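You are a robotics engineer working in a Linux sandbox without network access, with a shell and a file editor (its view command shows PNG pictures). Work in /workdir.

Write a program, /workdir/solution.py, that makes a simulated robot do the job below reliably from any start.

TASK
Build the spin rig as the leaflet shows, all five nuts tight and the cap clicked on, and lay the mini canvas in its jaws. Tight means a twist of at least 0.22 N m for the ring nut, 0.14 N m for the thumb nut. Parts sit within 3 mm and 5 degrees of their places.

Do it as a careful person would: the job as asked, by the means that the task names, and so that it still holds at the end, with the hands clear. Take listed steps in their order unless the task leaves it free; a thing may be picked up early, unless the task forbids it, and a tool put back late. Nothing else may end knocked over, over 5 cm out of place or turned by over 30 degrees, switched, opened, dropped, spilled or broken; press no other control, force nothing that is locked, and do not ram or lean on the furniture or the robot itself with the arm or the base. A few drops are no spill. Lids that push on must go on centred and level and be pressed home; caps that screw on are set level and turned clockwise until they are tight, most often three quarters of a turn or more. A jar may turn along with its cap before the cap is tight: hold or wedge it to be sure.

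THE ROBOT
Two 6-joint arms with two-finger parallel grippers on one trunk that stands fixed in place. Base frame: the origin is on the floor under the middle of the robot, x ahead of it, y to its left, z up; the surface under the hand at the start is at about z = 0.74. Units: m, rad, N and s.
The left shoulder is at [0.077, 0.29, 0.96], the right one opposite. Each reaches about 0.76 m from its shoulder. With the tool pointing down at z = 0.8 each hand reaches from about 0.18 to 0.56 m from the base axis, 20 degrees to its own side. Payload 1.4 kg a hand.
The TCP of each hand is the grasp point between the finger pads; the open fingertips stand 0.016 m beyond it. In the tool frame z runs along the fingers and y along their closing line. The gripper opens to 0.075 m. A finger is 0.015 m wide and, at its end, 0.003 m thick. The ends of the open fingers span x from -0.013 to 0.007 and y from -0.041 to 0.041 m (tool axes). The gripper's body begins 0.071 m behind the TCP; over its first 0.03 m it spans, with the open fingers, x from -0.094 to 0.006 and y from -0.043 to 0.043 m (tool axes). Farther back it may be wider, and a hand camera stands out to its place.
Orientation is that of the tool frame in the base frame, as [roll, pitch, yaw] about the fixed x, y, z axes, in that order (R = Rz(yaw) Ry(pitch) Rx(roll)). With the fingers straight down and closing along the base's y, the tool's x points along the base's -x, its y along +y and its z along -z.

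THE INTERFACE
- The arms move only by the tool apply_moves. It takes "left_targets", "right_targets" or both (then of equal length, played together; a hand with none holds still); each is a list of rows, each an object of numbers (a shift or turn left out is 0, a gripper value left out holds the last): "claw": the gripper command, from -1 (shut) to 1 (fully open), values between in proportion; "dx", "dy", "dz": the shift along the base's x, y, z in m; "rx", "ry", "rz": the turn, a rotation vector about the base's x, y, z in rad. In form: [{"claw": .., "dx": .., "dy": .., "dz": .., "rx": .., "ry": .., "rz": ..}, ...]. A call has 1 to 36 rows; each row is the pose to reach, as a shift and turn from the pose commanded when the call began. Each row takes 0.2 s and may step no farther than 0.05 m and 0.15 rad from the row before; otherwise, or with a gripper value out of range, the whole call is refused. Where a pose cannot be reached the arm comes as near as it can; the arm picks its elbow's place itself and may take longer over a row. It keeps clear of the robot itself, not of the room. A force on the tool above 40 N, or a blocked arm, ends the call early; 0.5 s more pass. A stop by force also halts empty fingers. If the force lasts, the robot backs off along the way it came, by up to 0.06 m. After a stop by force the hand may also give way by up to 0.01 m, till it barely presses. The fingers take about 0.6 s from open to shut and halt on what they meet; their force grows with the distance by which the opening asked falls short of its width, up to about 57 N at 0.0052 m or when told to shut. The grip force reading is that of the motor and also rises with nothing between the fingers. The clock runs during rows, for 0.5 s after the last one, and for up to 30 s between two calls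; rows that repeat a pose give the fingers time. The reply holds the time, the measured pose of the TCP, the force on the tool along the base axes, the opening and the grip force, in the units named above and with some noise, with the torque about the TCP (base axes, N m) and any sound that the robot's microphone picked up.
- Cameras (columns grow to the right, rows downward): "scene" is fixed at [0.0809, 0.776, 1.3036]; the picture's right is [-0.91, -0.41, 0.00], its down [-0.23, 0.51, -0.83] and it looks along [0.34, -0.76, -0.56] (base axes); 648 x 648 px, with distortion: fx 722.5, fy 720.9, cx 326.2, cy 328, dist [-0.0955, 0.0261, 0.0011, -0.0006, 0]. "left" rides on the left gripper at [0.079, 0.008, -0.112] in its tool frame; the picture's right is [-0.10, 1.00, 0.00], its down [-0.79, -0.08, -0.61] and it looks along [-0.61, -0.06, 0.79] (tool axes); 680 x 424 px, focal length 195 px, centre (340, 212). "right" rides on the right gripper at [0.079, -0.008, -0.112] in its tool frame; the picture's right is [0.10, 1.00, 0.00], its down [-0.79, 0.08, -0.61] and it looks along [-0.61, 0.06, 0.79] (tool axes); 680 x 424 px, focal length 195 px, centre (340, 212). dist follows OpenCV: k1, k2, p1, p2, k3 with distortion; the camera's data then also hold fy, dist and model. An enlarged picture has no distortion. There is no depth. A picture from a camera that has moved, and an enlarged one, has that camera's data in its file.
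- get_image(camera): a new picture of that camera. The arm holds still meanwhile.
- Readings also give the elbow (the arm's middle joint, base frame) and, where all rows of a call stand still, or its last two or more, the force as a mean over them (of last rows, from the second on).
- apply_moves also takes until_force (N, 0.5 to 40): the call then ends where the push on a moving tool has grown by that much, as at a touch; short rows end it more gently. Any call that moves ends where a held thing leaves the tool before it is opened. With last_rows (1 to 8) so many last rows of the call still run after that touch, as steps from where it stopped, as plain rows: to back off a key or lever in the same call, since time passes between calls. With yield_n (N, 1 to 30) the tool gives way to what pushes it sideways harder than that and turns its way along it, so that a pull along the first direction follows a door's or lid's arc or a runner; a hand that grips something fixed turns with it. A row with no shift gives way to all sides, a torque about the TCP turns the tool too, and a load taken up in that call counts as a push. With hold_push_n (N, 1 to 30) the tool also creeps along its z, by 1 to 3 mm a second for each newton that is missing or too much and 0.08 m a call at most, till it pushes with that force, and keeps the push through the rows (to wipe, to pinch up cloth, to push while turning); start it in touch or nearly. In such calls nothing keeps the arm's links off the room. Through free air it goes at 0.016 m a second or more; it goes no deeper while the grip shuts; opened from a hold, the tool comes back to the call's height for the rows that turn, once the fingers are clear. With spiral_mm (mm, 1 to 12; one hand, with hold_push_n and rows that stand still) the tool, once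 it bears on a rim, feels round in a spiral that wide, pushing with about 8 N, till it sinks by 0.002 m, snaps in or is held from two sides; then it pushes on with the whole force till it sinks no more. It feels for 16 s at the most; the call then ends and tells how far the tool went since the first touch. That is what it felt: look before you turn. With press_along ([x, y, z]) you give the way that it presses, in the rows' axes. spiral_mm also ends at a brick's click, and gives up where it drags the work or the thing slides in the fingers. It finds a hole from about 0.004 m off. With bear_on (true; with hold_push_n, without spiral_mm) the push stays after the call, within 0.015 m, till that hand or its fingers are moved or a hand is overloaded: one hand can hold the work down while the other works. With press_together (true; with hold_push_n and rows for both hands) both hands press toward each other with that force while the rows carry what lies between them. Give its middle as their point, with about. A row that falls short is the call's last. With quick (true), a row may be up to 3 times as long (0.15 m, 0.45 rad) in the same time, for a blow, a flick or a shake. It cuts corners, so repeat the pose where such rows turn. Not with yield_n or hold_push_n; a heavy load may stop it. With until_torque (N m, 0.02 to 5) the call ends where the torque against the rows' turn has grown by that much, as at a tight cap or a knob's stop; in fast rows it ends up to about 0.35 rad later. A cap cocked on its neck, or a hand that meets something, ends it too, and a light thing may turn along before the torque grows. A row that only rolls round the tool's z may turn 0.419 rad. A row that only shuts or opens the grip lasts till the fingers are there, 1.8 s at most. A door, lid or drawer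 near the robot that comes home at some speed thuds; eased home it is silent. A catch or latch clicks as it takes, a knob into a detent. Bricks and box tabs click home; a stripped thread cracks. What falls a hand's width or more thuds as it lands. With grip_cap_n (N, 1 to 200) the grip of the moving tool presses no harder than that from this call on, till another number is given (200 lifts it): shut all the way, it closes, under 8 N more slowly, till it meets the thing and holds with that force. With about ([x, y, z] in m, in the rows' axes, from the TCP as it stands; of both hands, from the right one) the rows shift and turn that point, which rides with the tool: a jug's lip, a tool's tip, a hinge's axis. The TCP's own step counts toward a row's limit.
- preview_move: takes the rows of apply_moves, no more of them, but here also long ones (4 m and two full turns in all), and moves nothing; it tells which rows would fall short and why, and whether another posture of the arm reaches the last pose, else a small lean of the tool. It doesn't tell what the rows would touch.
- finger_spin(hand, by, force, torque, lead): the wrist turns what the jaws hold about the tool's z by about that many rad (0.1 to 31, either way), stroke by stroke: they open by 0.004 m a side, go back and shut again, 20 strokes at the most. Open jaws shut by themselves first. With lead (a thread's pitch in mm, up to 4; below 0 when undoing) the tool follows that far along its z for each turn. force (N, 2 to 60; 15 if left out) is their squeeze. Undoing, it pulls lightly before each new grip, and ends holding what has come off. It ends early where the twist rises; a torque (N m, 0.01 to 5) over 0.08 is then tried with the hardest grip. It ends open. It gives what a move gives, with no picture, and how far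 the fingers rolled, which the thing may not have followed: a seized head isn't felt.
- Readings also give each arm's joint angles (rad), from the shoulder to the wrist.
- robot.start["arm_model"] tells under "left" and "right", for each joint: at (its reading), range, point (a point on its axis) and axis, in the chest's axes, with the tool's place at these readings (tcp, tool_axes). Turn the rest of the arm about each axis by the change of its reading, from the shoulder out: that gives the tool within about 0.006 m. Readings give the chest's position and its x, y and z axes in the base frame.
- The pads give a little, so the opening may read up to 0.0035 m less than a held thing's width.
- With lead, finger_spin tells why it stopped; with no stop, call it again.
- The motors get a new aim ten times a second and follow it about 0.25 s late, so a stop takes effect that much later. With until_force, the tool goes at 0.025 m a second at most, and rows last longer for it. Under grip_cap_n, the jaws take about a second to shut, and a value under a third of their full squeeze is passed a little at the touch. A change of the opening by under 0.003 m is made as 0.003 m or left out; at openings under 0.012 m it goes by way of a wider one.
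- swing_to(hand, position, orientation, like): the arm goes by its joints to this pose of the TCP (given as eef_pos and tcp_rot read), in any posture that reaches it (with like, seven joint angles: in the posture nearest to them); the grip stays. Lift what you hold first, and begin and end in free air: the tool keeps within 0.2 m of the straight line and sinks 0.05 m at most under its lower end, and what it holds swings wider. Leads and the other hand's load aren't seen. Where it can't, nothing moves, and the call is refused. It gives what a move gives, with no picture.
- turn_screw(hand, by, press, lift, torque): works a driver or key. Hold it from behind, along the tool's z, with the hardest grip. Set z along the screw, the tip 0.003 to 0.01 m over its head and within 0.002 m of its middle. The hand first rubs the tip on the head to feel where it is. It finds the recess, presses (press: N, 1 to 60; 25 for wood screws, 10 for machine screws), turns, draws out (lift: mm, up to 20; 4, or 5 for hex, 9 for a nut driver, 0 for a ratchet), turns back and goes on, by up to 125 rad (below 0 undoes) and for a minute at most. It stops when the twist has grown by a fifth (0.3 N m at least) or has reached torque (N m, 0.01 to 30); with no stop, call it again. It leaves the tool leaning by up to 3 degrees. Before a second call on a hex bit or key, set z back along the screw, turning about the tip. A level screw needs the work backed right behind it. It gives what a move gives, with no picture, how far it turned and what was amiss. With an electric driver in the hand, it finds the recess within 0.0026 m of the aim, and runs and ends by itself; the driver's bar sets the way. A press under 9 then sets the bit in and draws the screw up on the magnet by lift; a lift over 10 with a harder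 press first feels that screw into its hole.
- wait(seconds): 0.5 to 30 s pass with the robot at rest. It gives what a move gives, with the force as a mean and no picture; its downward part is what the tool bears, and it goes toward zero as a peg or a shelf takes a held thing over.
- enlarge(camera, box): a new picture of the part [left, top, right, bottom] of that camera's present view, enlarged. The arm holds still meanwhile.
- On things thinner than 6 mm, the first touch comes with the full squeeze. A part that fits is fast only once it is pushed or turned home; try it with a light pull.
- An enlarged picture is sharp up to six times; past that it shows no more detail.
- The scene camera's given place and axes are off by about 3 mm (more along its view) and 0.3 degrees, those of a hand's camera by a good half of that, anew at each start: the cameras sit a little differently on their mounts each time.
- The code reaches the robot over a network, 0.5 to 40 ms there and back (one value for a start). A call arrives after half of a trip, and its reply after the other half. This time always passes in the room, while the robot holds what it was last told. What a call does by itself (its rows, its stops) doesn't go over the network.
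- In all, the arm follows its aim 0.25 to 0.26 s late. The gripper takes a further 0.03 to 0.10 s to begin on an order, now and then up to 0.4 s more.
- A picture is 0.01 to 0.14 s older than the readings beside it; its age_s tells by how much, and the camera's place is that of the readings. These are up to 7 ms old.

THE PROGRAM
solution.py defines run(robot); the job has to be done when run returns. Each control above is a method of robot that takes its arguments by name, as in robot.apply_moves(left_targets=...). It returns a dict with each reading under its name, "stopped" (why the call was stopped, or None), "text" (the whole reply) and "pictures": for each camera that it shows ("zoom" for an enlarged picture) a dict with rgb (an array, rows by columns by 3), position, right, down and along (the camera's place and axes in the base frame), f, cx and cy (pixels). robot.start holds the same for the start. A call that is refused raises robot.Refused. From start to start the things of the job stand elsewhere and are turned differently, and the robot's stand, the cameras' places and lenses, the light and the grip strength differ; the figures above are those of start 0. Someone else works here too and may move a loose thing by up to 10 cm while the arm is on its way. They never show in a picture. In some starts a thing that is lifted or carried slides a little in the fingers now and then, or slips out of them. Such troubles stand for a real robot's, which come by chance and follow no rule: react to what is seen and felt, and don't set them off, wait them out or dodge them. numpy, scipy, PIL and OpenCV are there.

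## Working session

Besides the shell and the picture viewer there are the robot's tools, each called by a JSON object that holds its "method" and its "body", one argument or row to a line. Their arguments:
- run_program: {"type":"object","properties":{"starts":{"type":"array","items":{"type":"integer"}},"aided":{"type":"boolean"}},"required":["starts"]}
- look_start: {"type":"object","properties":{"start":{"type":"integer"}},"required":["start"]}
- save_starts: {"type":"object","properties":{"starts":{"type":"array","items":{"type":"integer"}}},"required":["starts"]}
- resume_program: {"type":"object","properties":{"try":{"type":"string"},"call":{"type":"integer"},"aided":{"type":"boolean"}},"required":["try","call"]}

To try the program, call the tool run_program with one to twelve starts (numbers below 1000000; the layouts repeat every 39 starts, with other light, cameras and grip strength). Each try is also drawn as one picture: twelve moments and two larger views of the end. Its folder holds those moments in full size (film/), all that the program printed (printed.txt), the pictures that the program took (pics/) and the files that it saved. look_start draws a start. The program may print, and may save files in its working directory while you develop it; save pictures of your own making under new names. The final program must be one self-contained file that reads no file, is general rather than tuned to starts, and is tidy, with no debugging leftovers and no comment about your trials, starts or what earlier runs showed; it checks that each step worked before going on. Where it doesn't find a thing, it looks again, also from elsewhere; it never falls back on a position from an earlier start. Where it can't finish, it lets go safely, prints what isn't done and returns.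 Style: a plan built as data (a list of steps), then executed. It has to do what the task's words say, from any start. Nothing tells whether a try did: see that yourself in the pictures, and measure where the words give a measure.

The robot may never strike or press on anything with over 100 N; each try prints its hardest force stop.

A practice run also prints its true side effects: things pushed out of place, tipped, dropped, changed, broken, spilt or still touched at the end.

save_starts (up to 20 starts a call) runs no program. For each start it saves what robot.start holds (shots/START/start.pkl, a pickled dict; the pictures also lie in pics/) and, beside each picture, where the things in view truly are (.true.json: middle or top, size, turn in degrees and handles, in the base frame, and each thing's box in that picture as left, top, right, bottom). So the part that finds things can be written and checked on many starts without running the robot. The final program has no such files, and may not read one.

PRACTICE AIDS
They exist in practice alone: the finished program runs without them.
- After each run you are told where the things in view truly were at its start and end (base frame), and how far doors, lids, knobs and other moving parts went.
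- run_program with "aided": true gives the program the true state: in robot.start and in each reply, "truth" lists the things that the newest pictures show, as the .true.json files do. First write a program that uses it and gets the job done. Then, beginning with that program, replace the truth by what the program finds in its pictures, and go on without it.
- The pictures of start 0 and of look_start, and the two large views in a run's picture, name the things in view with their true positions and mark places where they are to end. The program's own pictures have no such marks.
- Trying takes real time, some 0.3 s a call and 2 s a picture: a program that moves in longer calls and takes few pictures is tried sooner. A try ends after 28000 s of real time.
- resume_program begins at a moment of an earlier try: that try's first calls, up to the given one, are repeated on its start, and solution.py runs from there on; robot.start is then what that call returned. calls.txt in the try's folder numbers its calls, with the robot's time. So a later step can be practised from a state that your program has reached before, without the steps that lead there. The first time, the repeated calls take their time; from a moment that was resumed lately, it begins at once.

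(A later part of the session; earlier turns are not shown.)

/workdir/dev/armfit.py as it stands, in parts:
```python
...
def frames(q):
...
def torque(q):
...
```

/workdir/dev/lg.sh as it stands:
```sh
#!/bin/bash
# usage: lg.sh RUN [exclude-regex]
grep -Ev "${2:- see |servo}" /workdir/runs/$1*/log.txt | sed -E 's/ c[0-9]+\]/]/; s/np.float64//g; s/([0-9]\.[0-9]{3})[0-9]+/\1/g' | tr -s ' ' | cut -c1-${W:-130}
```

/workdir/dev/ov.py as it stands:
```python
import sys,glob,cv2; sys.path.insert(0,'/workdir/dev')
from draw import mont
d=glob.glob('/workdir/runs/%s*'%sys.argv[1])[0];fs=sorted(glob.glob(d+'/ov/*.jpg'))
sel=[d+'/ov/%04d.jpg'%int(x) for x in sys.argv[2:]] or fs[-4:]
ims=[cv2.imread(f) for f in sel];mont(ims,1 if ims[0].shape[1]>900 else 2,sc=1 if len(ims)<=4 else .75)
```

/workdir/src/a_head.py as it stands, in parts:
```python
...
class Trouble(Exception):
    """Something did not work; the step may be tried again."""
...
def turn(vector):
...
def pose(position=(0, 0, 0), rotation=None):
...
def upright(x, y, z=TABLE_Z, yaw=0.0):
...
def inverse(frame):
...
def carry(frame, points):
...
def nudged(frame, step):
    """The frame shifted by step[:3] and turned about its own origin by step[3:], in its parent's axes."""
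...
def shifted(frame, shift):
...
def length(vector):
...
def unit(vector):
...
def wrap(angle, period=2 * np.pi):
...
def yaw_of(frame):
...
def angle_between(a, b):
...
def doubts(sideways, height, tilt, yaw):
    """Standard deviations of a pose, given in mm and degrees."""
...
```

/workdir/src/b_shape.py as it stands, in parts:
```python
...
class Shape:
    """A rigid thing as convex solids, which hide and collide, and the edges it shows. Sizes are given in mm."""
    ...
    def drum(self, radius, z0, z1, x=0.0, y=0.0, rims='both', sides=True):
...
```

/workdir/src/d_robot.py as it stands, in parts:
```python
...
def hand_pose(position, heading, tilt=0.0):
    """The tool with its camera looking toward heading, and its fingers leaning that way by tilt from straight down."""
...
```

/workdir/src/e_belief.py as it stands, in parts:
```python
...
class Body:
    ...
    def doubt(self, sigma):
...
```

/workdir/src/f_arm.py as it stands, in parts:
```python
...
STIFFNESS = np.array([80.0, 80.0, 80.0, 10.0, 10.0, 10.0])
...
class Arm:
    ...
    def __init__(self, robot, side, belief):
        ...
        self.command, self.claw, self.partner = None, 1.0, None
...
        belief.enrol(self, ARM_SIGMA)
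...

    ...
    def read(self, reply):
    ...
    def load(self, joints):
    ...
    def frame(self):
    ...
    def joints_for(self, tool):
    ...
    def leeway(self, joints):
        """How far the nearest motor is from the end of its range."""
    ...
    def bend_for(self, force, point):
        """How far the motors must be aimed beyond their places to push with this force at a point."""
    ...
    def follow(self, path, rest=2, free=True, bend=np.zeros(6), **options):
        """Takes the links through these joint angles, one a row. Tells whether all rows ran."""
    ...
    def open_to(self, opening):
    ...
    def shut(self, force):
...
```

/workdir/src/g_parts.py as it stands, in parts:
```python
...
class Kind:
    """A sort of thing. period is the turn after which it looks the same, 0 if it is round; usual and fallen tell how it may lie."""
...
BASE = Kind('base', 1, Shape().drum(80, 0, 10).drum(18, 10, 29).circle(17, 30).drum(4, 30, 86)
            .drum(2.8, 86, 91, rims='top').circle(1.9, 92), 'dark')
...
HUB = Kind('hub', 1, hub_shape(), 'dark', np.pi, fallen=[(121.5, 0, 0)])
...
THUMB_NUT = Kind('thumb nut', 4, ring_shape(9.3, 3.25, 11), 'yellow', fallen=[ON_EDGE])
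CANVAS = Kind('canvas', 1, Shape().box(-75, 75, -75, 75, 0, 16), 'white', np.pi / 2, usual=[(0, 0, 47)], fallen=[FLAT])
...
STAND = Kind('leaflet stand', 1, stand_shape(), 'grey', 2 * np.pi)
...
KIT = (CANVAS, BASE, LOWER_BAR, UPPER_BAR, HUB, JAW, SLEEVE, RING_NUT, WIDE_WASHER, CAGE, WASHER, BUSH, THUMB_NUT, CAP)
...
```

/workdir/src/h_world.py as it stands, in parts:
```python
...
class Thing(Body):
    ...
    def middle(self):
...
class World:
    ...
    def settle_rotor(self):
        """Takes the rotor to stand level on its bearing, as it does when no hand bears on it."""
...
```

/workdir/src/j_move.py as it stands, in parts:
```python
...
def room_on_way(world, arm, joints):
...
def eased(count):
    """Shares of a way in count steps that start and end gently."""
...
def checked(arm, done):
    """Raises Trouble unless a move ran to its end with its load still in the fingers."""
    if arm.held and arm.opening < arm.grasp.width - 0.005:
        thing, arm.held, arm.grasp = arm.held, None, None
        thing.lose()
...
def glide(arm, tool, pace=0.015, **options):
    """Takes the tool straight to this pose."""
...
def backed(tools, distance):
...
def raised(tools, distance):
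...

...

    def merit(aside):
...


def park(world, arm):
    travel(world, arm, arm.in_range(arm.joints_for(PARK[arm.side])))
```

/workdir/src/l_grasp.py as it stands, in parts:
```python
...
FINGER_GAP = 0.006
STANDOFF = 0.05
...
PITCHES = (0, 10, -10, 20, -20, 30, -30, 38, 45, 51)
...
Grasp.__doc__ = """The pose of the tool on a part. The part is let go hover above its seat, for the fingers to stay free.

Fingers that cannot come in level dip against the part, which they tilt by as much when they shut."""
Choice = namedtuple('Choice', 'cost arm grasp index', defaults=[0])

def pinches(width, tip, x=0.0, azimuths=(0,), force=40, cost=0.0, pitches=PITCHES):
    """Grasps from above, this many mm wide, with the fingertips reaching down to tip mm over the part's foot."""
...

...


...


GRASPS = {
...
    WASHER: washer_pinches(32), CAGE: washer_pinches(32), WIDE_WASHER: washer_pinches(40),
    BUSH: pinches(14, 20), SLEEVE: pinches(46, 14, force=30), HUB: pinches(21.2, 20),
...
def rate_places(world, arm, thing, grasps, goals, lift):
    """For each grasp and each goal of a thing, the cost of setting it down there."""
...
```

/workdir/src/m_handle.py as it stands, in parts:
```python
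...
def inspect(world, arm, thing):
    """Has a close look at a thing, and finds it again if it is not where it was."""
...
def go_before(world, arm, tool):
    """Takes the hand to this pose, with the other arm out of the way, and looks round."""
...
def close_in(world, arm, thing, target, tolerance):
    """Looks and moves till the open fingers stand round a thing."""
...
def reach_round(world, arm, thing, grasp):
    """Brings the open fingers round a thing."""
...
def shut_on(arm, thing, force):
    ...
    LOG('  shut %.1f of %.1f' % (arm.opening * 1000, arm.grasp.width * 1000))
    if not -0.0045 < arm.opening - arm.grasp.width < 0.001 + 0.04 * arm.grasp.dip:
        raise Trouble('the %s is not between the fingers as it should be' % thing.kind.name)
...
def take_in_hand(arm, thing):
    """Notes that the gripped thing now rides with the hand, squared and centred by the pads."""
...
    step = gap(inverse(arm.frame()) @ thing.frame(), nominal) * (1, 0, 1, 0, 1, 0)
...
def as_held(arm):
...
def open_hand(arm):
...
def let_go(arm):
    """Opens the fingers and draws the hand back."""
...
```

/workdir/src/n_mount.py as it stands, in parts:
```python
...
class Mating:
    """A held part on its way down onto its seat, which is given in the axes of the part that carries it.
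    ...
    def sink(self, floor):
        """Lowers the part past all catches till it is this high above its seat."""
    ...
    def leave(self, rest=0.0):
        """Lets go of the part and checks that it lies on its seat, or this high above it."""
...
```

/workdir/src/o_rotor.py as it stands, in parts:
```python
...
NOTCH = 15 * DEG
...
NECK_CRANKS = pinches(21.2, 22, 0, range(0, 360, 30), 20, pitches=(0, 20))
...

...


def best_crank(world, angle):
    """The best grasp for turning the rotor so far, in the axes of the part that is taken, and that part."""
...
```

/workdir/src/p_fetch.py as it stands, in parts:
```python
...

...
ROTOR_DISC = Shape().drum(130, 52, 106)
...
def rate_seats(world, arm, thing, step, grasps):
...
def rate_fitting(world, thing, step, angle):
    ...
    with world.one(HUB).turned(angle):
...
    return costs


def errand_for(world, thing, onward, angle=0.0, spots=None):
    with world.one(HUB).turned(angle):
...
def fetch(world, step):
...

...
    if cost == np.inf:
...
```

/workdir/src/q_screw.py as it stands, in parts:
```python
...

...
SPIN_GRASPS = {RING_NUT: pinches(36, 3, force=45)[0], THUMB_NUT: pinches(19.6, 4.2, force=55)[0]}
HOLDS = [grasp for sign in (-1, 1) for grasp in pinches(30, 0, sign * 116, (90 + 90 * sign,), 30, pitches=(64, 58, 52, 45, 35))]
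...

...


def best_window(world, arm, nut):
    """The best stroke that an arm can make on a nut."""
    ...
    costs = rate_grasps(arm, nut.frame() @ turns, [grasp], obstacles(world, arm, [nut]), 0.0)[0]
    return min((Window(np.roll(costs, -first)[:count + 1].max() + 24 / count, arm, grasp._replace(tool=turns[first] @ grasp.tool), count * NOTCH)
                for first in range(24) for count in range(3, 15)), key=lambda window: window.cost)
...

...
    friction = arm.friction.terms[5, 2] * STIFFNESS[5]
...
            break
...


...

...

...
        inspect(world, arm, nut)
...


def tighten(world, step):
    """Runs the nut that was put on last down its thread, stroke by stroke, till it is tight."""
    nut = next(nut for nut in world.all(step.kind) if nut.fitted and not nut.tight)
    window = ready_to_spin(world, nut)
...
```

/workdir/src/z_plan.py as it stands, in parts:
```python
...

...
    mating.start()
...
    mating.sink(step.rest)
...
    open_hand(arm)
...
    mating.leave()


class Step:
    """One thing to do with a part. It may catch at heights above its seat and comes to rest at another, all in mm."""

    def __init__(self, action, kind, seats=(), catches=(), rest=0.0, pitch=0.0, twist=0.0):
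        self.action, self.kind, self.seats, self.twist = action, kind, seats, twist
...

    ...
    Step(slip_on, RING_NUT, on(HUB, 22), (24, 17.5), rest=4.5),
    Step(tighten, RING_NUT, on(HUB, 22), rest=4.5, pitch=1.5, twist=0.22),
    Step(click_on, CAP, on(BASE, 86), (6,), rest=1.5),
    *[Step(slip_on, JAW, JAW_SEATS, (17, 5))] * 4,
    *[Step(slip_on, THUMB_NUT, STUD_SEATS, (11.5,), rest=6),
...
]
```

View /workdir/out/a.png

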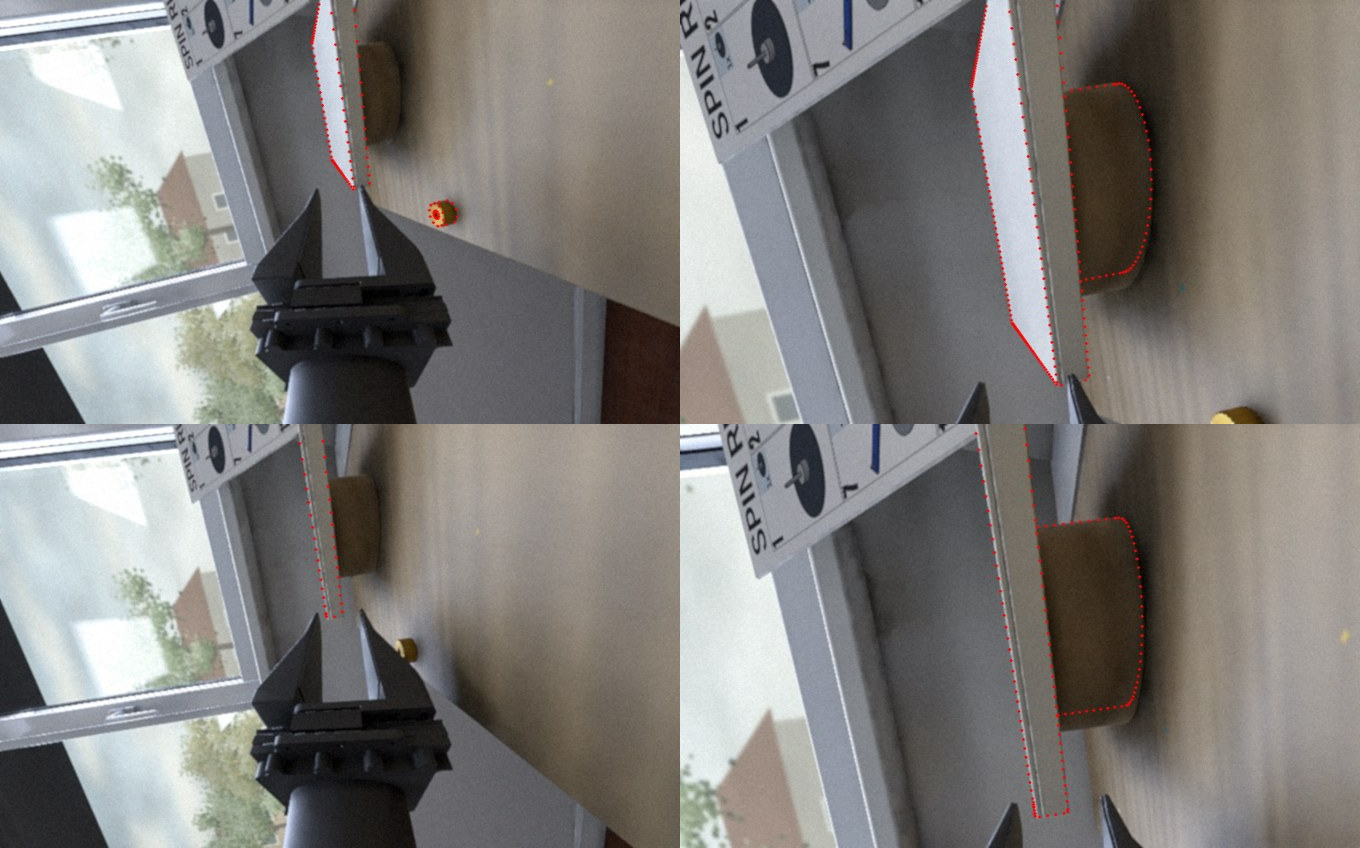

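```bash
cd /workdir
python - <<'E'
p='src/q_screw.py';s=open(p).read()
a=s.index("def stroke(")
s=s[:a]+'''def stroke(arm, nut, angle, step):
    """Turns a gripped nut clockwise, at the last in small steps. Tells whether the wrist felt it to be tight."""
    axis, start = nut.frame(), arm.frame()
    starting = height_over_seat(nut, step) > step.rest - 0.001
    friction = arm.friction.terms[5, 2] * STIFFNESS[5]
    ran = roll(arm, axis, -angle, np.r_[-step.pitch * angle / (2 * np.pi) * UP, 0, 0, 0], rest=1, free=False,
               bend=arm.bend_for(-1.0 * starting * UP, nut.middle()), until_torque=0.1)
    done, held, twists = 2 - wrap(yaw_of(arm.frame() @ inverse(start)) + 2), inverse(axis) @ arm.frame(), [0, 0]
    LOG('  stroke %.0f of %.0f' % (done / DEG, angle / DEG), 'Tz %.2f %.2f' % (arm.torque[2], friction), 'h %.1f' % (1000 * height_over_seat(nut, step)))
    for more in np.arange(2 * DEG, 0 if ran else min(angle - done, 40 * DEG), 2 * DEG):
        checked(arm, arm.follow(arm.joints_for(axis @ upright(0, 0, 0, -more) @ held)[None], rest=1, free=False))
        twists.append(arm.torque[2] - friction)
        if min(twists[-2:]) > step.twist + AMPLE_TWIST:
            break
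    LOG('    twist', np.round(twists, 2).tolist()) if not ran else None
    return sorted(twists)[-2] > step.twist + (AMPLE_TWIST if len(twists) < 18 else AMPLE_TWIST / 2)


def roll_back(world, window, nut):
    """Rolls the open hand back to where its stroke begins, and centres it on the nut."""
    arm, tool = window.arm, window.grasp.tool

    def behind():
        return wrap(yaw_of(nut.frame() @ tool @ inverse(arm.frame())) - 2) + 2

    def centred(angle):
        return nut.frame() @ upright(0, 0, 0, -angle) @ tool
    if length(gap(centred(behind()), arm.frame())[:2]) > 0.004:
        inspect(world, arm, nut)
    axis = pose(carry(arm.frame(), inverse(tool)[:3, 3]), arm.frame()[:3, :3] @ centred(behind())[:3, :3].T @ nut.frame()[:3, :3])
    checked(arm, roll(arm, axis, behind(), gap(nut.frame(), axis)))
    short = behind()
    close_in(world, arm, nut, lambda: centred(short), 0.0016)
    return window.angle - short


def tighten(world, step):
    """Runs the nut that was put on last down its thread, stroke by stroke, till it is tight."""
    nut = next(nut for nut in world.all(step.kind) if nut.fitted and not nut.tight)
    window = ready_to_spin(world, nut)
    arm, angle, turned = window.arm, window.angle, 0.0
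    go_before(world, arm, backed(nut.frame() @ window.grasp.tool, STANDOFF))
    reach_round(world, arm, nut, window.grasp)
    while not nut.tight:
        if angle < 2 * NOTCH or turned > 2 * np.pi * (step.rest / step.pitch + 2):
            raise Trouble('the %s does not come down' % nut.kind.name)
        shut_on(arm, nut, window.grasp.force)
        nut.tight, turned = stroke(arm, nut, angle, step), turned + angle
        arm.open_to(window.grasp.width + 2 * FINGER_GAP)
        nut.local[2, 3] -= np.clip(height_over_seat(nut, step), 0, step.pitch * angle / (2 * np.pi))
        nut.doubt(doubts(0, 0.4, 0, 0))
        if not nut.tight:
            angle = roll_back(world, window, nut)
    for hand in (arm, arm.partner):
        if hand.grasp:
            let_go(hand)
    world.settle_rotor()
    inspect(world, arm, nut)
    LOG('TIGHT', turned / 2 / np.pi, 1000 * height_over_seat(nut, step))
    if height_over_seat(nut, step) > 0.002:
        nut.tight = False
        raise Trouble('the %s stuck above its seat' % nut.kind.name)
'''
s=s.replace("""PITCH = 1.5 * MM
TWIST_MARGIN = 1.6
""","AMPLE_TWIST = 0.13\n").replace("pinches(19.6, 3, force=55)","pinches(19.6, 4.2, force=55)")
s=s.replace("def best_window(",'''def height_over_seat(nut, step):
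    return nut.local[2, 3] - step.seats[0].frames[0, 2, 3]


def best_window(''')
s=s.replace("+ 12 / count,","+ 24 / count,")
open(p,'w').write(s)

p='src/o_rotor.py';s=open(p).read()
a=s.index("def roll(");b=s.index("def best_crank")
s=s[:a]+'''def roll(arm, axis, angle, drift=np.zeros(6), **options):
    """Turns the hand, as far as its joints allow, about the z axis of a frame that drifts meanwhile. Tells whether nothing stopped it."""
    start, shares = inverse(axis) @ arm.frame(), eased(int(1.25 * abs(angle) / ROLL_STEP) + 2)
    path = arm.joints_for(np.array([nudged(axis, share * drift) @ upright(0, 0, 0, share * angle) @ start for share in shares]))
    within = np.logical_and.accumulate(arm.leeway(path) >= min(0.015, arm.leeway(path[0])))
    return arm.follow(path[within], **options)


'''+s[b:]
s=s.replace("ROLL_STEP = 0.11","ROLL_STEP = 0.13")
open(p,'w').write(s)

p='src/m_handle.py';s=open(p).read()
s=s.replace("arm.grasp.width < 0.002:","arm.grasp.width < 0.001 + 0.04 * arm.grasp.dip:")
s=s.replace("nominal = inverse(arm.grasp.tool)","nominal = inverse(dipped(arm.grasp.tool, -arm.grasp.dip))")
s=s.replace("""    draw_away(world, arm, STANDOFF * UP)
""","""    if thing.kind is CANVAS:
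        glide(arm, raised(arm.frame(), 0.03 + 0.19 * choice.grasp.dip), 0.006)
        arm.grip_width = arm.opening
    else:
        draw_away(world, arm, STANDOFF)
""")
open(p,'w').write(s)

p='src/f_arm.py';s=open(p).read()
open(p,'w').write(s)

p='src/j_move.py';s=open(p).read()
s=s.replace("arm.opening < arm.grip_width - 0.0025","arm.opening < arm.grasp.width - 0.005")
a=s.index("def draw_away");b=s.index("def park")
s=s[:a]+'''def draw_away(world, arm, lift):
    """Lifts the hand, edging away from what stands close and out from under what hangs over its load."""
    def way(aside):
        far = length(aside) > 0.02
        corners = [0 * UP] + [0.008 * UP, aside + 0.008 * UP] * far + [aside + lift * UP]
        shifts = [a + share * (b - a) for a, b in zip(corners, corners[1:]) for share in eased(int(length(b - a) / 0.009) + 2)]
        return arm.joints_for(np.array([shifted(arm.frame(), shift) for shift in shifts]))

    def merit(aside):
        rooms = np.minimum(room_on_way(world, arm, way(aside)), 0.01)
        return rooms.mean() + 3 * min(rooms[2:].min(), 0) - 0.04 * length(aside) + min(arm.leeway(way(aside)).min() - 0.02, 0)
    ring = np.array([(np.cos(a), np.sin(a), 0) for a in np.arange(8) * np.pi / 4])
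    aside = max([0 * UP, *(0.018 * ring)], key=merit)
    if room_on_way(world, arm, way(aside))[2:].min() < 0.001:
        aside = max([aside, *(0.045 * ring), *(0.08 * ring)], key=merit)
    checked(arm, arm.follow(way(aside)))


'''+s[b:]
open(p,'w').write(s)
p='src/m_handle.py';s=open(p).read()
s=s.replace("        arm.grip_width = arm.opening\n","")
open(p,'w').write(s)
p='src/f_arm.py';s=open(p).read()
s=s.replace("self.grasp, self.held, self.grip_width, self.heard = None, None, 0.0, ''","self.grasp, self.held, self.heard = None, None, ''").replace("        self.grip_width = self.opening\n","")
open(p,'w').write(s)

p='src/l_grasp.py';s=open(p).read()
s=s.replace("""Grasp = namedtuple('Grasp', 'tool width force hover cost')
Grasp.__doc__ = 'The pose of the tool on a part, and how far above its seat the part must be let go for the fingers to stay free.'
""","""DIPS = np.array([0, 4, 8, 12, 17]) * DEG
Grasp = namedtuple('Grasp', 'tool width force hover cost dip', defaults=[0.0])
Grasp.__doc__ = \"\"\"The pose of the tool on a part. The part is let go hover above its seat, for the fingers to stay free.

Fingers that cannot come in level dip against the part, which they tilt by as much when they shut.\"\"\"
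""")
s=s.replace("""GRASPS = {
""",'''def dipped(tool, dip):
    """A tool that lies about level, with its fingers turned downward by dip."""
    return nudged(tool, np.r_[0, 0, 0, dip * unit(np.cross(UP, tool[:3, 2]))])


def corner_grips():
    """Grasps of the canvas by the faces of its frame at a corner; those of one dip stand together."""
    return [Grasp(dipped(hand_pose((-0.0635, -0.0635, 0.008), heading * DEG, np.pi / 2) @ upright(0, 0, 0, flip * DEG), dip),
                  0.016, 25, 0.0, 4 * dip + abs(heading - 45) / 200, dip)
            for dip in DIPS for heading in range(-15, 106, 15) for flip in (-90, 90)]


GRASPS = {
    CANVAS: corner_grips(),
''').replace("    BASE: pinches(36, 20, force=55),\n","")
open(p,'w').write(s)

p='src/g_parts.py';s=open(p).read()
s=s.replace("RISER = Kind('riser', 1, Shape().drum(45, 0, 47), 'any')","RISER = Kind('drying block', 1, Shape().drum(50, 0, 60), 'any')")
open(p,'w').write(s)

p='src/p_fetch.py';s=open(p).read()
s=s.replace("""        return {arm: rate_seats(world, arm, thing, step, GRASPS[thing.kind]).min(axis=(1, 2)) for arm in world.arms}
""","""        costs = {arm: rate_seats(world, arm, thing, step, GRASPS[thing.kind]).min(axis=(1, 2)) for arm in world.arms}
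    if thing.kind is CANVAS:
        return {arm: np.tile((cost.reshape(len(DIPS), -1) + DIP_COST * DIPS[:, None]).min(axis=0), len(DIPS)) for arm, cost in costs.items()}
    return costs
""").replace("STAGING_COST = 1.5","STAGING_COST, DIP_COST = 1.5, 7.0")
s+='''

def best_laying(world, arm, step):
    """Chooses how the held canvas comes down: as level as the arm can hold it, else with its far side first."""
    hub, grasp, options = world.one(HUB), as_held(arm), []
    ahead = unit(grasp.tool[:3, 2] * (1, 1, 0))
    for seat, dip in itertools.product(step.seats[0].frames, np.arange(0, 19, 2) * DEG):
        tilted = seat @ pose(0.075 * np.abs(ahead).max() * np.sin(dip) * UP, turn(dip * np.cross(UP, ahead)))
        cost = rate_places(world, arm, arm.held, [grasp], (hub.frame() @ tilted)[None], step.catches[0] + ABOVE_ENTRY)[0, 0]
        options.append((cost + 0.6 * DIP_COST * dip, seat, tilted))
    cost, seat, tilted = min(options, key=lambda option: option[0])
    LOG('lay cost', cost, angle_between(UP, tilted[:3, 2]) / DEG)
    if cost == np.inf:
        raise Trouble('the canvas cannot be laid as it is held')
    return Mating(world, arm, hub, tilted, step.catches), seat
'''
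open(p,'w').write(s)

p='src/z_plan.py';s=open(p).read()
s=s.replace("class Step:",'''def lay_in(world, step):
    arm = fetch(world, step)
    mating, seat = best_laying(world, arm, step)
    mating.start()
    CHECKPOINT(world, (mating, seat))
    mating.sink(step.rest)
    drop = gap(seat @ as_held(arm).tool, mating.seat @ as_held(arm).tool)[2]
    open_hand(arm)
    glide(arm, raised(arm.frame(), drop), 0.004)
    mating.seat = seat
    mating.leave()


class Step:''')
s=s.replace("rest=0.0, twist=0.0)","rest=0.0, pitch=0.0, twist=0.0)").replace("self.catches, self.rest = np.multiply(catches, MM), rest * MM","self.catches, self.rest, self.pitch = np.multiply(catches, MM), rest * MM, pitch * MM")
s=s.replace("on(HUB, 22), twist=0.22)","on(HUB, 22), rest=4.5, pitch=1.5, twist=0.22)")
s=s.replace("(11.5,), rest=7), Step(tighten, THUMB_NUT, STUD_SEATS, twist=0.14)] * 4,","(11.5,), rest=6),\n      Step(tighten, THUMB_NUT, STUD_SEATS, rest=6, pitch=1, twist=0.14)] * 4,\n    Step(lay_in, CANVAS, on(HUB, 46, yaws=range(0, 360, 90)), (12,)),")
open(p,'w').write(s)
E
dev/go.sh 052 917 '
for s in PLAN[18:20]+PLAN[24:]:
    s.action(w,s);LOG(hooks.truth(R,"thumb","hub","mini"));m.CHECKPOINT(w)
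t=R.last["truth"];t=t["things"] if isinstance(t,dict) else t;LOG([(u["name"],u["size"]) for u in t if "block" in u["name"]])
'
```

```text
(no output)
```

{"method": "resume_program", "body": {
  "try": "052_start0",
  "call": 917,
  "aided": true
}}

```text
start 0: the program ran to its end; ended at 1813 s after 233 calls; force stops 0; side effects: none; picture: runs/054_start0/film.png
truly, at the start (base frame, m): round rig base middle [0.348, 0.043, 0.786], turned -86.0 degrees; bearing washer middle [0.2, -0.21, 0.754], turned 88.0 degrees; bearing washer middle [0.182, -0.314, 0.754], turned 91.0 degrees; ball cage middle [0.198, -0.262, 0.755], turned 88.0 degrees; splash sleeve middle [0.475, -0.167, 0.757], turned -113.0 degrees; bronze bush middle [0.322, -0.219, 0.759], turned -28.0 degrees; rig hub middle [0.364, -0.298, 0.76], turned -64.0 degrees; lower cross bar middle [0.298, 0.187, 0.753], turned -5.0 degrees; upper cross bar middle [0.357, 0.268, 0.753], turned 5.0 degrees; wide clamp washer middle [0.194, -0.368, 0.754], turned 88.0 degrees; canvas jaw middle [0.354, -0.099, 0.76], turned -158.0 degrees; canvas jaw middle [0.198, -0.091, 0.76], turned -177.0 degrees; canvas jaw middle [0.498, -0.043, 0.76], turned -104.0 degrees; canvas jaw middle [0.327, -0.42, 0.76], turned 8.0 degrees; mini canvas middle [0.57, 0.267, 0.795], turned -110.0 degrees; ring nut middle [0.478, -0.4, 0.746], turned 48.0 degrees
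truly, at the end (base frame, m): round rig base middle [0.348, 0.043, 0.786], turned -86.0 degrees; splash sleeve middle [0.348, 0.044, 0.768], turned -54.0 degrees; rig hub middle [0.347, 0.043, 0.806], turned 44.0 degrees; lower cross bar middle [0.347, 0.042, 0.807], turned -135.0 degrees; upper cross bar middle [0.347, 0.042, 0.807], turned -46.0 degrees; wide clamp washer middle [0.347, 0.042, 0.806], turned 60.0 degrees; canvas jaw middle [0.282, -0.023, 0.824], turned -135.0 degrees; canvas jaw middle [0.412, 0.109, 0.824], turned 47.0 degrees; canvas jaw middle [0.412, -0.025, 0.824], turned -44.0 degrees; canvas jaw middle [0.283, 0.109, 0.824], turned 135.0 degrees; mini canvas middle [0.349, 0.042, 0.841], turned -134.0 degrees; ring nut middle [0.347, 0.043, 0.814], turned 118.0 degrees; spindle cap middle [0.348, 0.043, 0.832], turned 109.0 degrees; thumb nut middle [0.278, 0.369, 0.745], turned 96.0 degrees; thumb nut middle [0.426, 0.123, 0.815], turned -101.0 degrees; thumb nut middle [0.269, 0.124, 0.815], turned 131.0 degrees
```

```bash
cd /workdir && W=200 dev/lg.sh 054 ' see |servo|shut 18' | head -80; python dev/ov.py 054
```

```text
[917 0s] direct 0.914 0.0
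[917 0s] approach thumb nut left cost 0.91 1
[933 1417s] in hand [ 0.3 0.1 -1.6 -0.1 0. 0. ]
[933 1417s] place cost 0.266
[938 1425s] miss [-1.2 -0.6 25.2 0. -0.3 0.1]
[938 1425s] bias thumb nut [-20.1 7.3 16.7] tilt 0 gauge 0.007
[940 1427s] miss [-0.1 0.4 14.3 0.1 -0.4 -0. ]
[940 1427s] bias thumb nut [-19. 8.3 5.7] tilt 0 gauge 0.007
[940 1427s] SAVED 940
[941 1429s] sank 6.9 [-0.8 1.1 7.5 0.2 0.1 0. ]
[942 1429s] miss [-1. 1. 8. 0.6 0.2 -0.2]
[942 1429s] bias thumb nut [-19.7 9.3 -1.2] tilt 1 gauge 0.007
[943 1431s] sank 4.0 [-1.9 1.1 4.8 0.3 0.3 -0.1]
[944 1431s] miss [-1.5 1.1 8.1 1. 1.2 -0.6]
[944 1431s] bias thumb nut [-19.7 9.3 -1.4] tilt 2 gauge 0.007
[947 1434s] SITS thumb nut True [-0.1 0. 6.2 -0. -0.2 0. ]
[947 1434s] TRUE rig hub [348. 43. 806.] yaw 66.0 tilt 0; mini canvas [570. 267. 795.] yaw -110.0 tilt 0; thumb nut [278. 369. 745.] yaw 96.0 tilt 0; thumb nut [173. 10. 745.] yaw -97.0 tilt 0; thumb 
[947 1434s] SAVED 947
[947 1434s] spin 1 3.261 0.0
[959 1467s] stroke 135 of 135 Tz 0.10 0.09 h 6.6
[964 1483s] stroke 134 of 134 Tz 0.10 0.09 h 6.4
[973 1502s] stroke 134 of 134 Tz 0.07 0.10 h 5.9
[980 1520s] stroke 134 of 134 Tz 0.06 0.11 h 5.6
[989 1539s] stroke 134 of 134 Tz 0.12 0.11 h 5.2
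[994 1554s] stroke 135 of 135 Tz 0.08 0.11 h 4.8
[1001 1570s] stroke 134 of 135 Tz 0.08 0.11 h 4.8
[1012 1588s] stroke 134 of 135 Tz 0.07 0.11 h 4.5
[1019 1602s] stroke 134 of 135 Tz 0.11 0.11 h 4.1
[1028 1619s] stroke 134 of 135 Tz 0.02 0.11 h 3.9
[1039 1636s] stroke 134 of 134 Tz 0.10 0.11 h 3.6
[1044 1652s] stroke 135 of 135 Tz 0.07 0.11 h 3.2
[1053 1669s] stroke 134 of 135 Tz 0.07 0.10 h 2.9
[1060 1684s] stroke 134 of 134 Tz 0.05 0.11 h 2.5
[1067 1699s] stroke 134 of 134 Tz 0.08 0.12 h 1.8
[1078 1716s] stroke 134 of 134 Tz 0.10 0.12 h 1.5
[1087 1729s] ! apply_moves {'until_torque': 0.1} stopped in row 5 (right hand): the torque grew by the amount asked; the commanded pose is now the measured one
[1087 1729s] stroke 15 of 134 Tz -0.15 0.12 h 1.0
[1097 1738s] twist [0.0, 0.0, 0.02, 0.13, 0.2, 0.17, 0.18, 0.25, 0.24, 0.31, 0.3]
[1100 1741s] TIGHT 6.354 0.300
[1100 1741s] TRUE rig hub [348. 43. 806.] yaw 59.0 tilt 1; mini canvas [570. 267. 795.] yaw -110.0 tilt 0; thumb nut [278. 369. 745.] yaw 96.0 tilt 0; thumb nut [173. 10. 745.] yaw -97.0 tilt 0; thumb
[1100 1741s] SAVED 1100
[1100 1741s] direct 3.130 -14.999
[1100 1741s] turn rotor -15 left 0.302
[1112 1766s] shut 29.5 of 30.0
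[1116 1770s] direct 2.399 0.0
[1116 1770s] approach canvas left cost 2.40 28
[1134 1793s] shut 16.3 of 16.0
[1136 1796s] in hand [-1.3 6.2 -0.5 -4. -0.7 -0. ]
[1136 1796s] lay cost 0.816 6.0
[1140 1802s] miss [ 0.5 1.9 23.5 0. 0.1 0.5]
[1140 1802s] bias canvas [-1.1 0.7 -0.2] tilt 6 gauge -0.001
[1142 1804s] miss [-0.9 0.4 14.3 -0. 0.3 0.1]
[1142 1804s] bias canvas [-1.3 0.7 0.3] tilt 6 gauge -0.001
[1142 1804s] SAVED 1142
[1143 1806s] sank 7.4 [-1.1 -0.2 6.3 -0.2 0.3 0. ]
[1144 1806s] miss [-1.3 0.1 6.5 -0.5 0. -0.1]
[1144 1806s] bias canvas [-1.6 0.2 0.4] tilt 6 gauge -0.001
[1145 1808s] sank -2.0 [ 0.2 0.4 -0.4 -0.2 -0.4 -0.4]
[1146 1808s] miss [-1.3 0.9 -0.1 -0.5 -0.9 -0.8]
[1146 1808s] bias canvas [-1.7 0.3 -0.3] tilt 6 gauge -0.001
[1150 1813s] SITS canvas True [-0. 0. 0.9 0.8 -0.2 -0.3]
[1150 1813s] TRUE rig hub [347. 43. 806.] yaw 44.0 tilt 0; mini canvas [349. 42. 841.] yaw -134.0 tilt 0; thumb nut [278. 369. 745.] yaw 96.0 tilt 0; thumb nut [173. 10. 745.] yaw -97.0 tilt 0; thumb 
[1150 1813s] SAVED 1150
[1150 1813s] []
```

```bash
cd /workdir; ls; wc -l src/*.py dev/*
```

```text
dev
out
pics
runs
shots
solution.py
src
start0
tools
     94 src/a_head.py
    130 src/b_shape.py
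    184 src/c_view.py
     86 src/d_robot.py
     80 src/e_belief.py
    209 src/f_arm.py
     93 src/g_parts.py
    127 src/h_world.py
    213 src/i_find.py
    165 src/j_move.py
    123 src/k_look.py
    121 src/l_grasp.py
    158 src/m_handle.py
    133 src/n_mount.py
     66 src/o_rotor.py
    184 src/p_fetch.py
    120 src/q_screw.py
     70 src/z_plan.py
      0 dev/__pycache__
     28 dev/an2.py
     17 dev/an3.py
      4 dev/an4.py
     47 dev/armerr.py
     28 dev/armfit.py
     28 dev/base0.py
    130 dev/c_view_old.py
     11 dev/chk.py
     12 dev/col.py
     62 dev/det.py
     10 dev/det2.py
     14 dev/det3.py
     13 dev/draw.py
     30 dev/fing.py
     22 dev/fing2.py
     13 dev/go.sh
     87 dev/hooks.py
     13 dev/lagfit.py
     26 dev/lay.py
      3 dev/lg.sh
      9 dev/lib.py
     88 dev/measure.py
      8 dev/off.py
      5 dev/ov.py
     38 dev/play.py
     21 dev/pv.py
      3 dev/sc.py
     30 dev/t_fine.py
      9 dev/t_go.py
     22 dev/t_kp.py
     15 dev/t_sp.py
     16 dev/t_sw.py
     24 dev/t_thread.py
      2 dev/x.py
   3244 total
A stop of one hand resets the commanded pose of BOTH hands. Checkpoint 041 call 522 = ring nut tight (set right arm .command=None after restore).
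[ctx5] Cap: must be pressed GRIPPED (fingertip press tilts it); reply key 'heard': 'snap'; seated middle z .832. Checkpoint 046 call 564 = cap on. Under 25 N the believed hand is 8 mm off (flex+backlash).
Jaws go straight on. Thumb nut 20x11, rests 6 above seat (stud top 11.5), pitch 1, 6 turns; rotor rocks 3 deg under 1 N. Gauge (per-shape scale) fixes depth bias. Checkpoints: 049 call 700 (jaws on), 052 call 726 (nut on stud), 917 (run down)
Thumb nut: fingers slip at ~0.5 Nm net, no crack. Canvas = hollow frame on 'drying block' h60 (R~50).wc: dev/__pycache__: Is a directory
```

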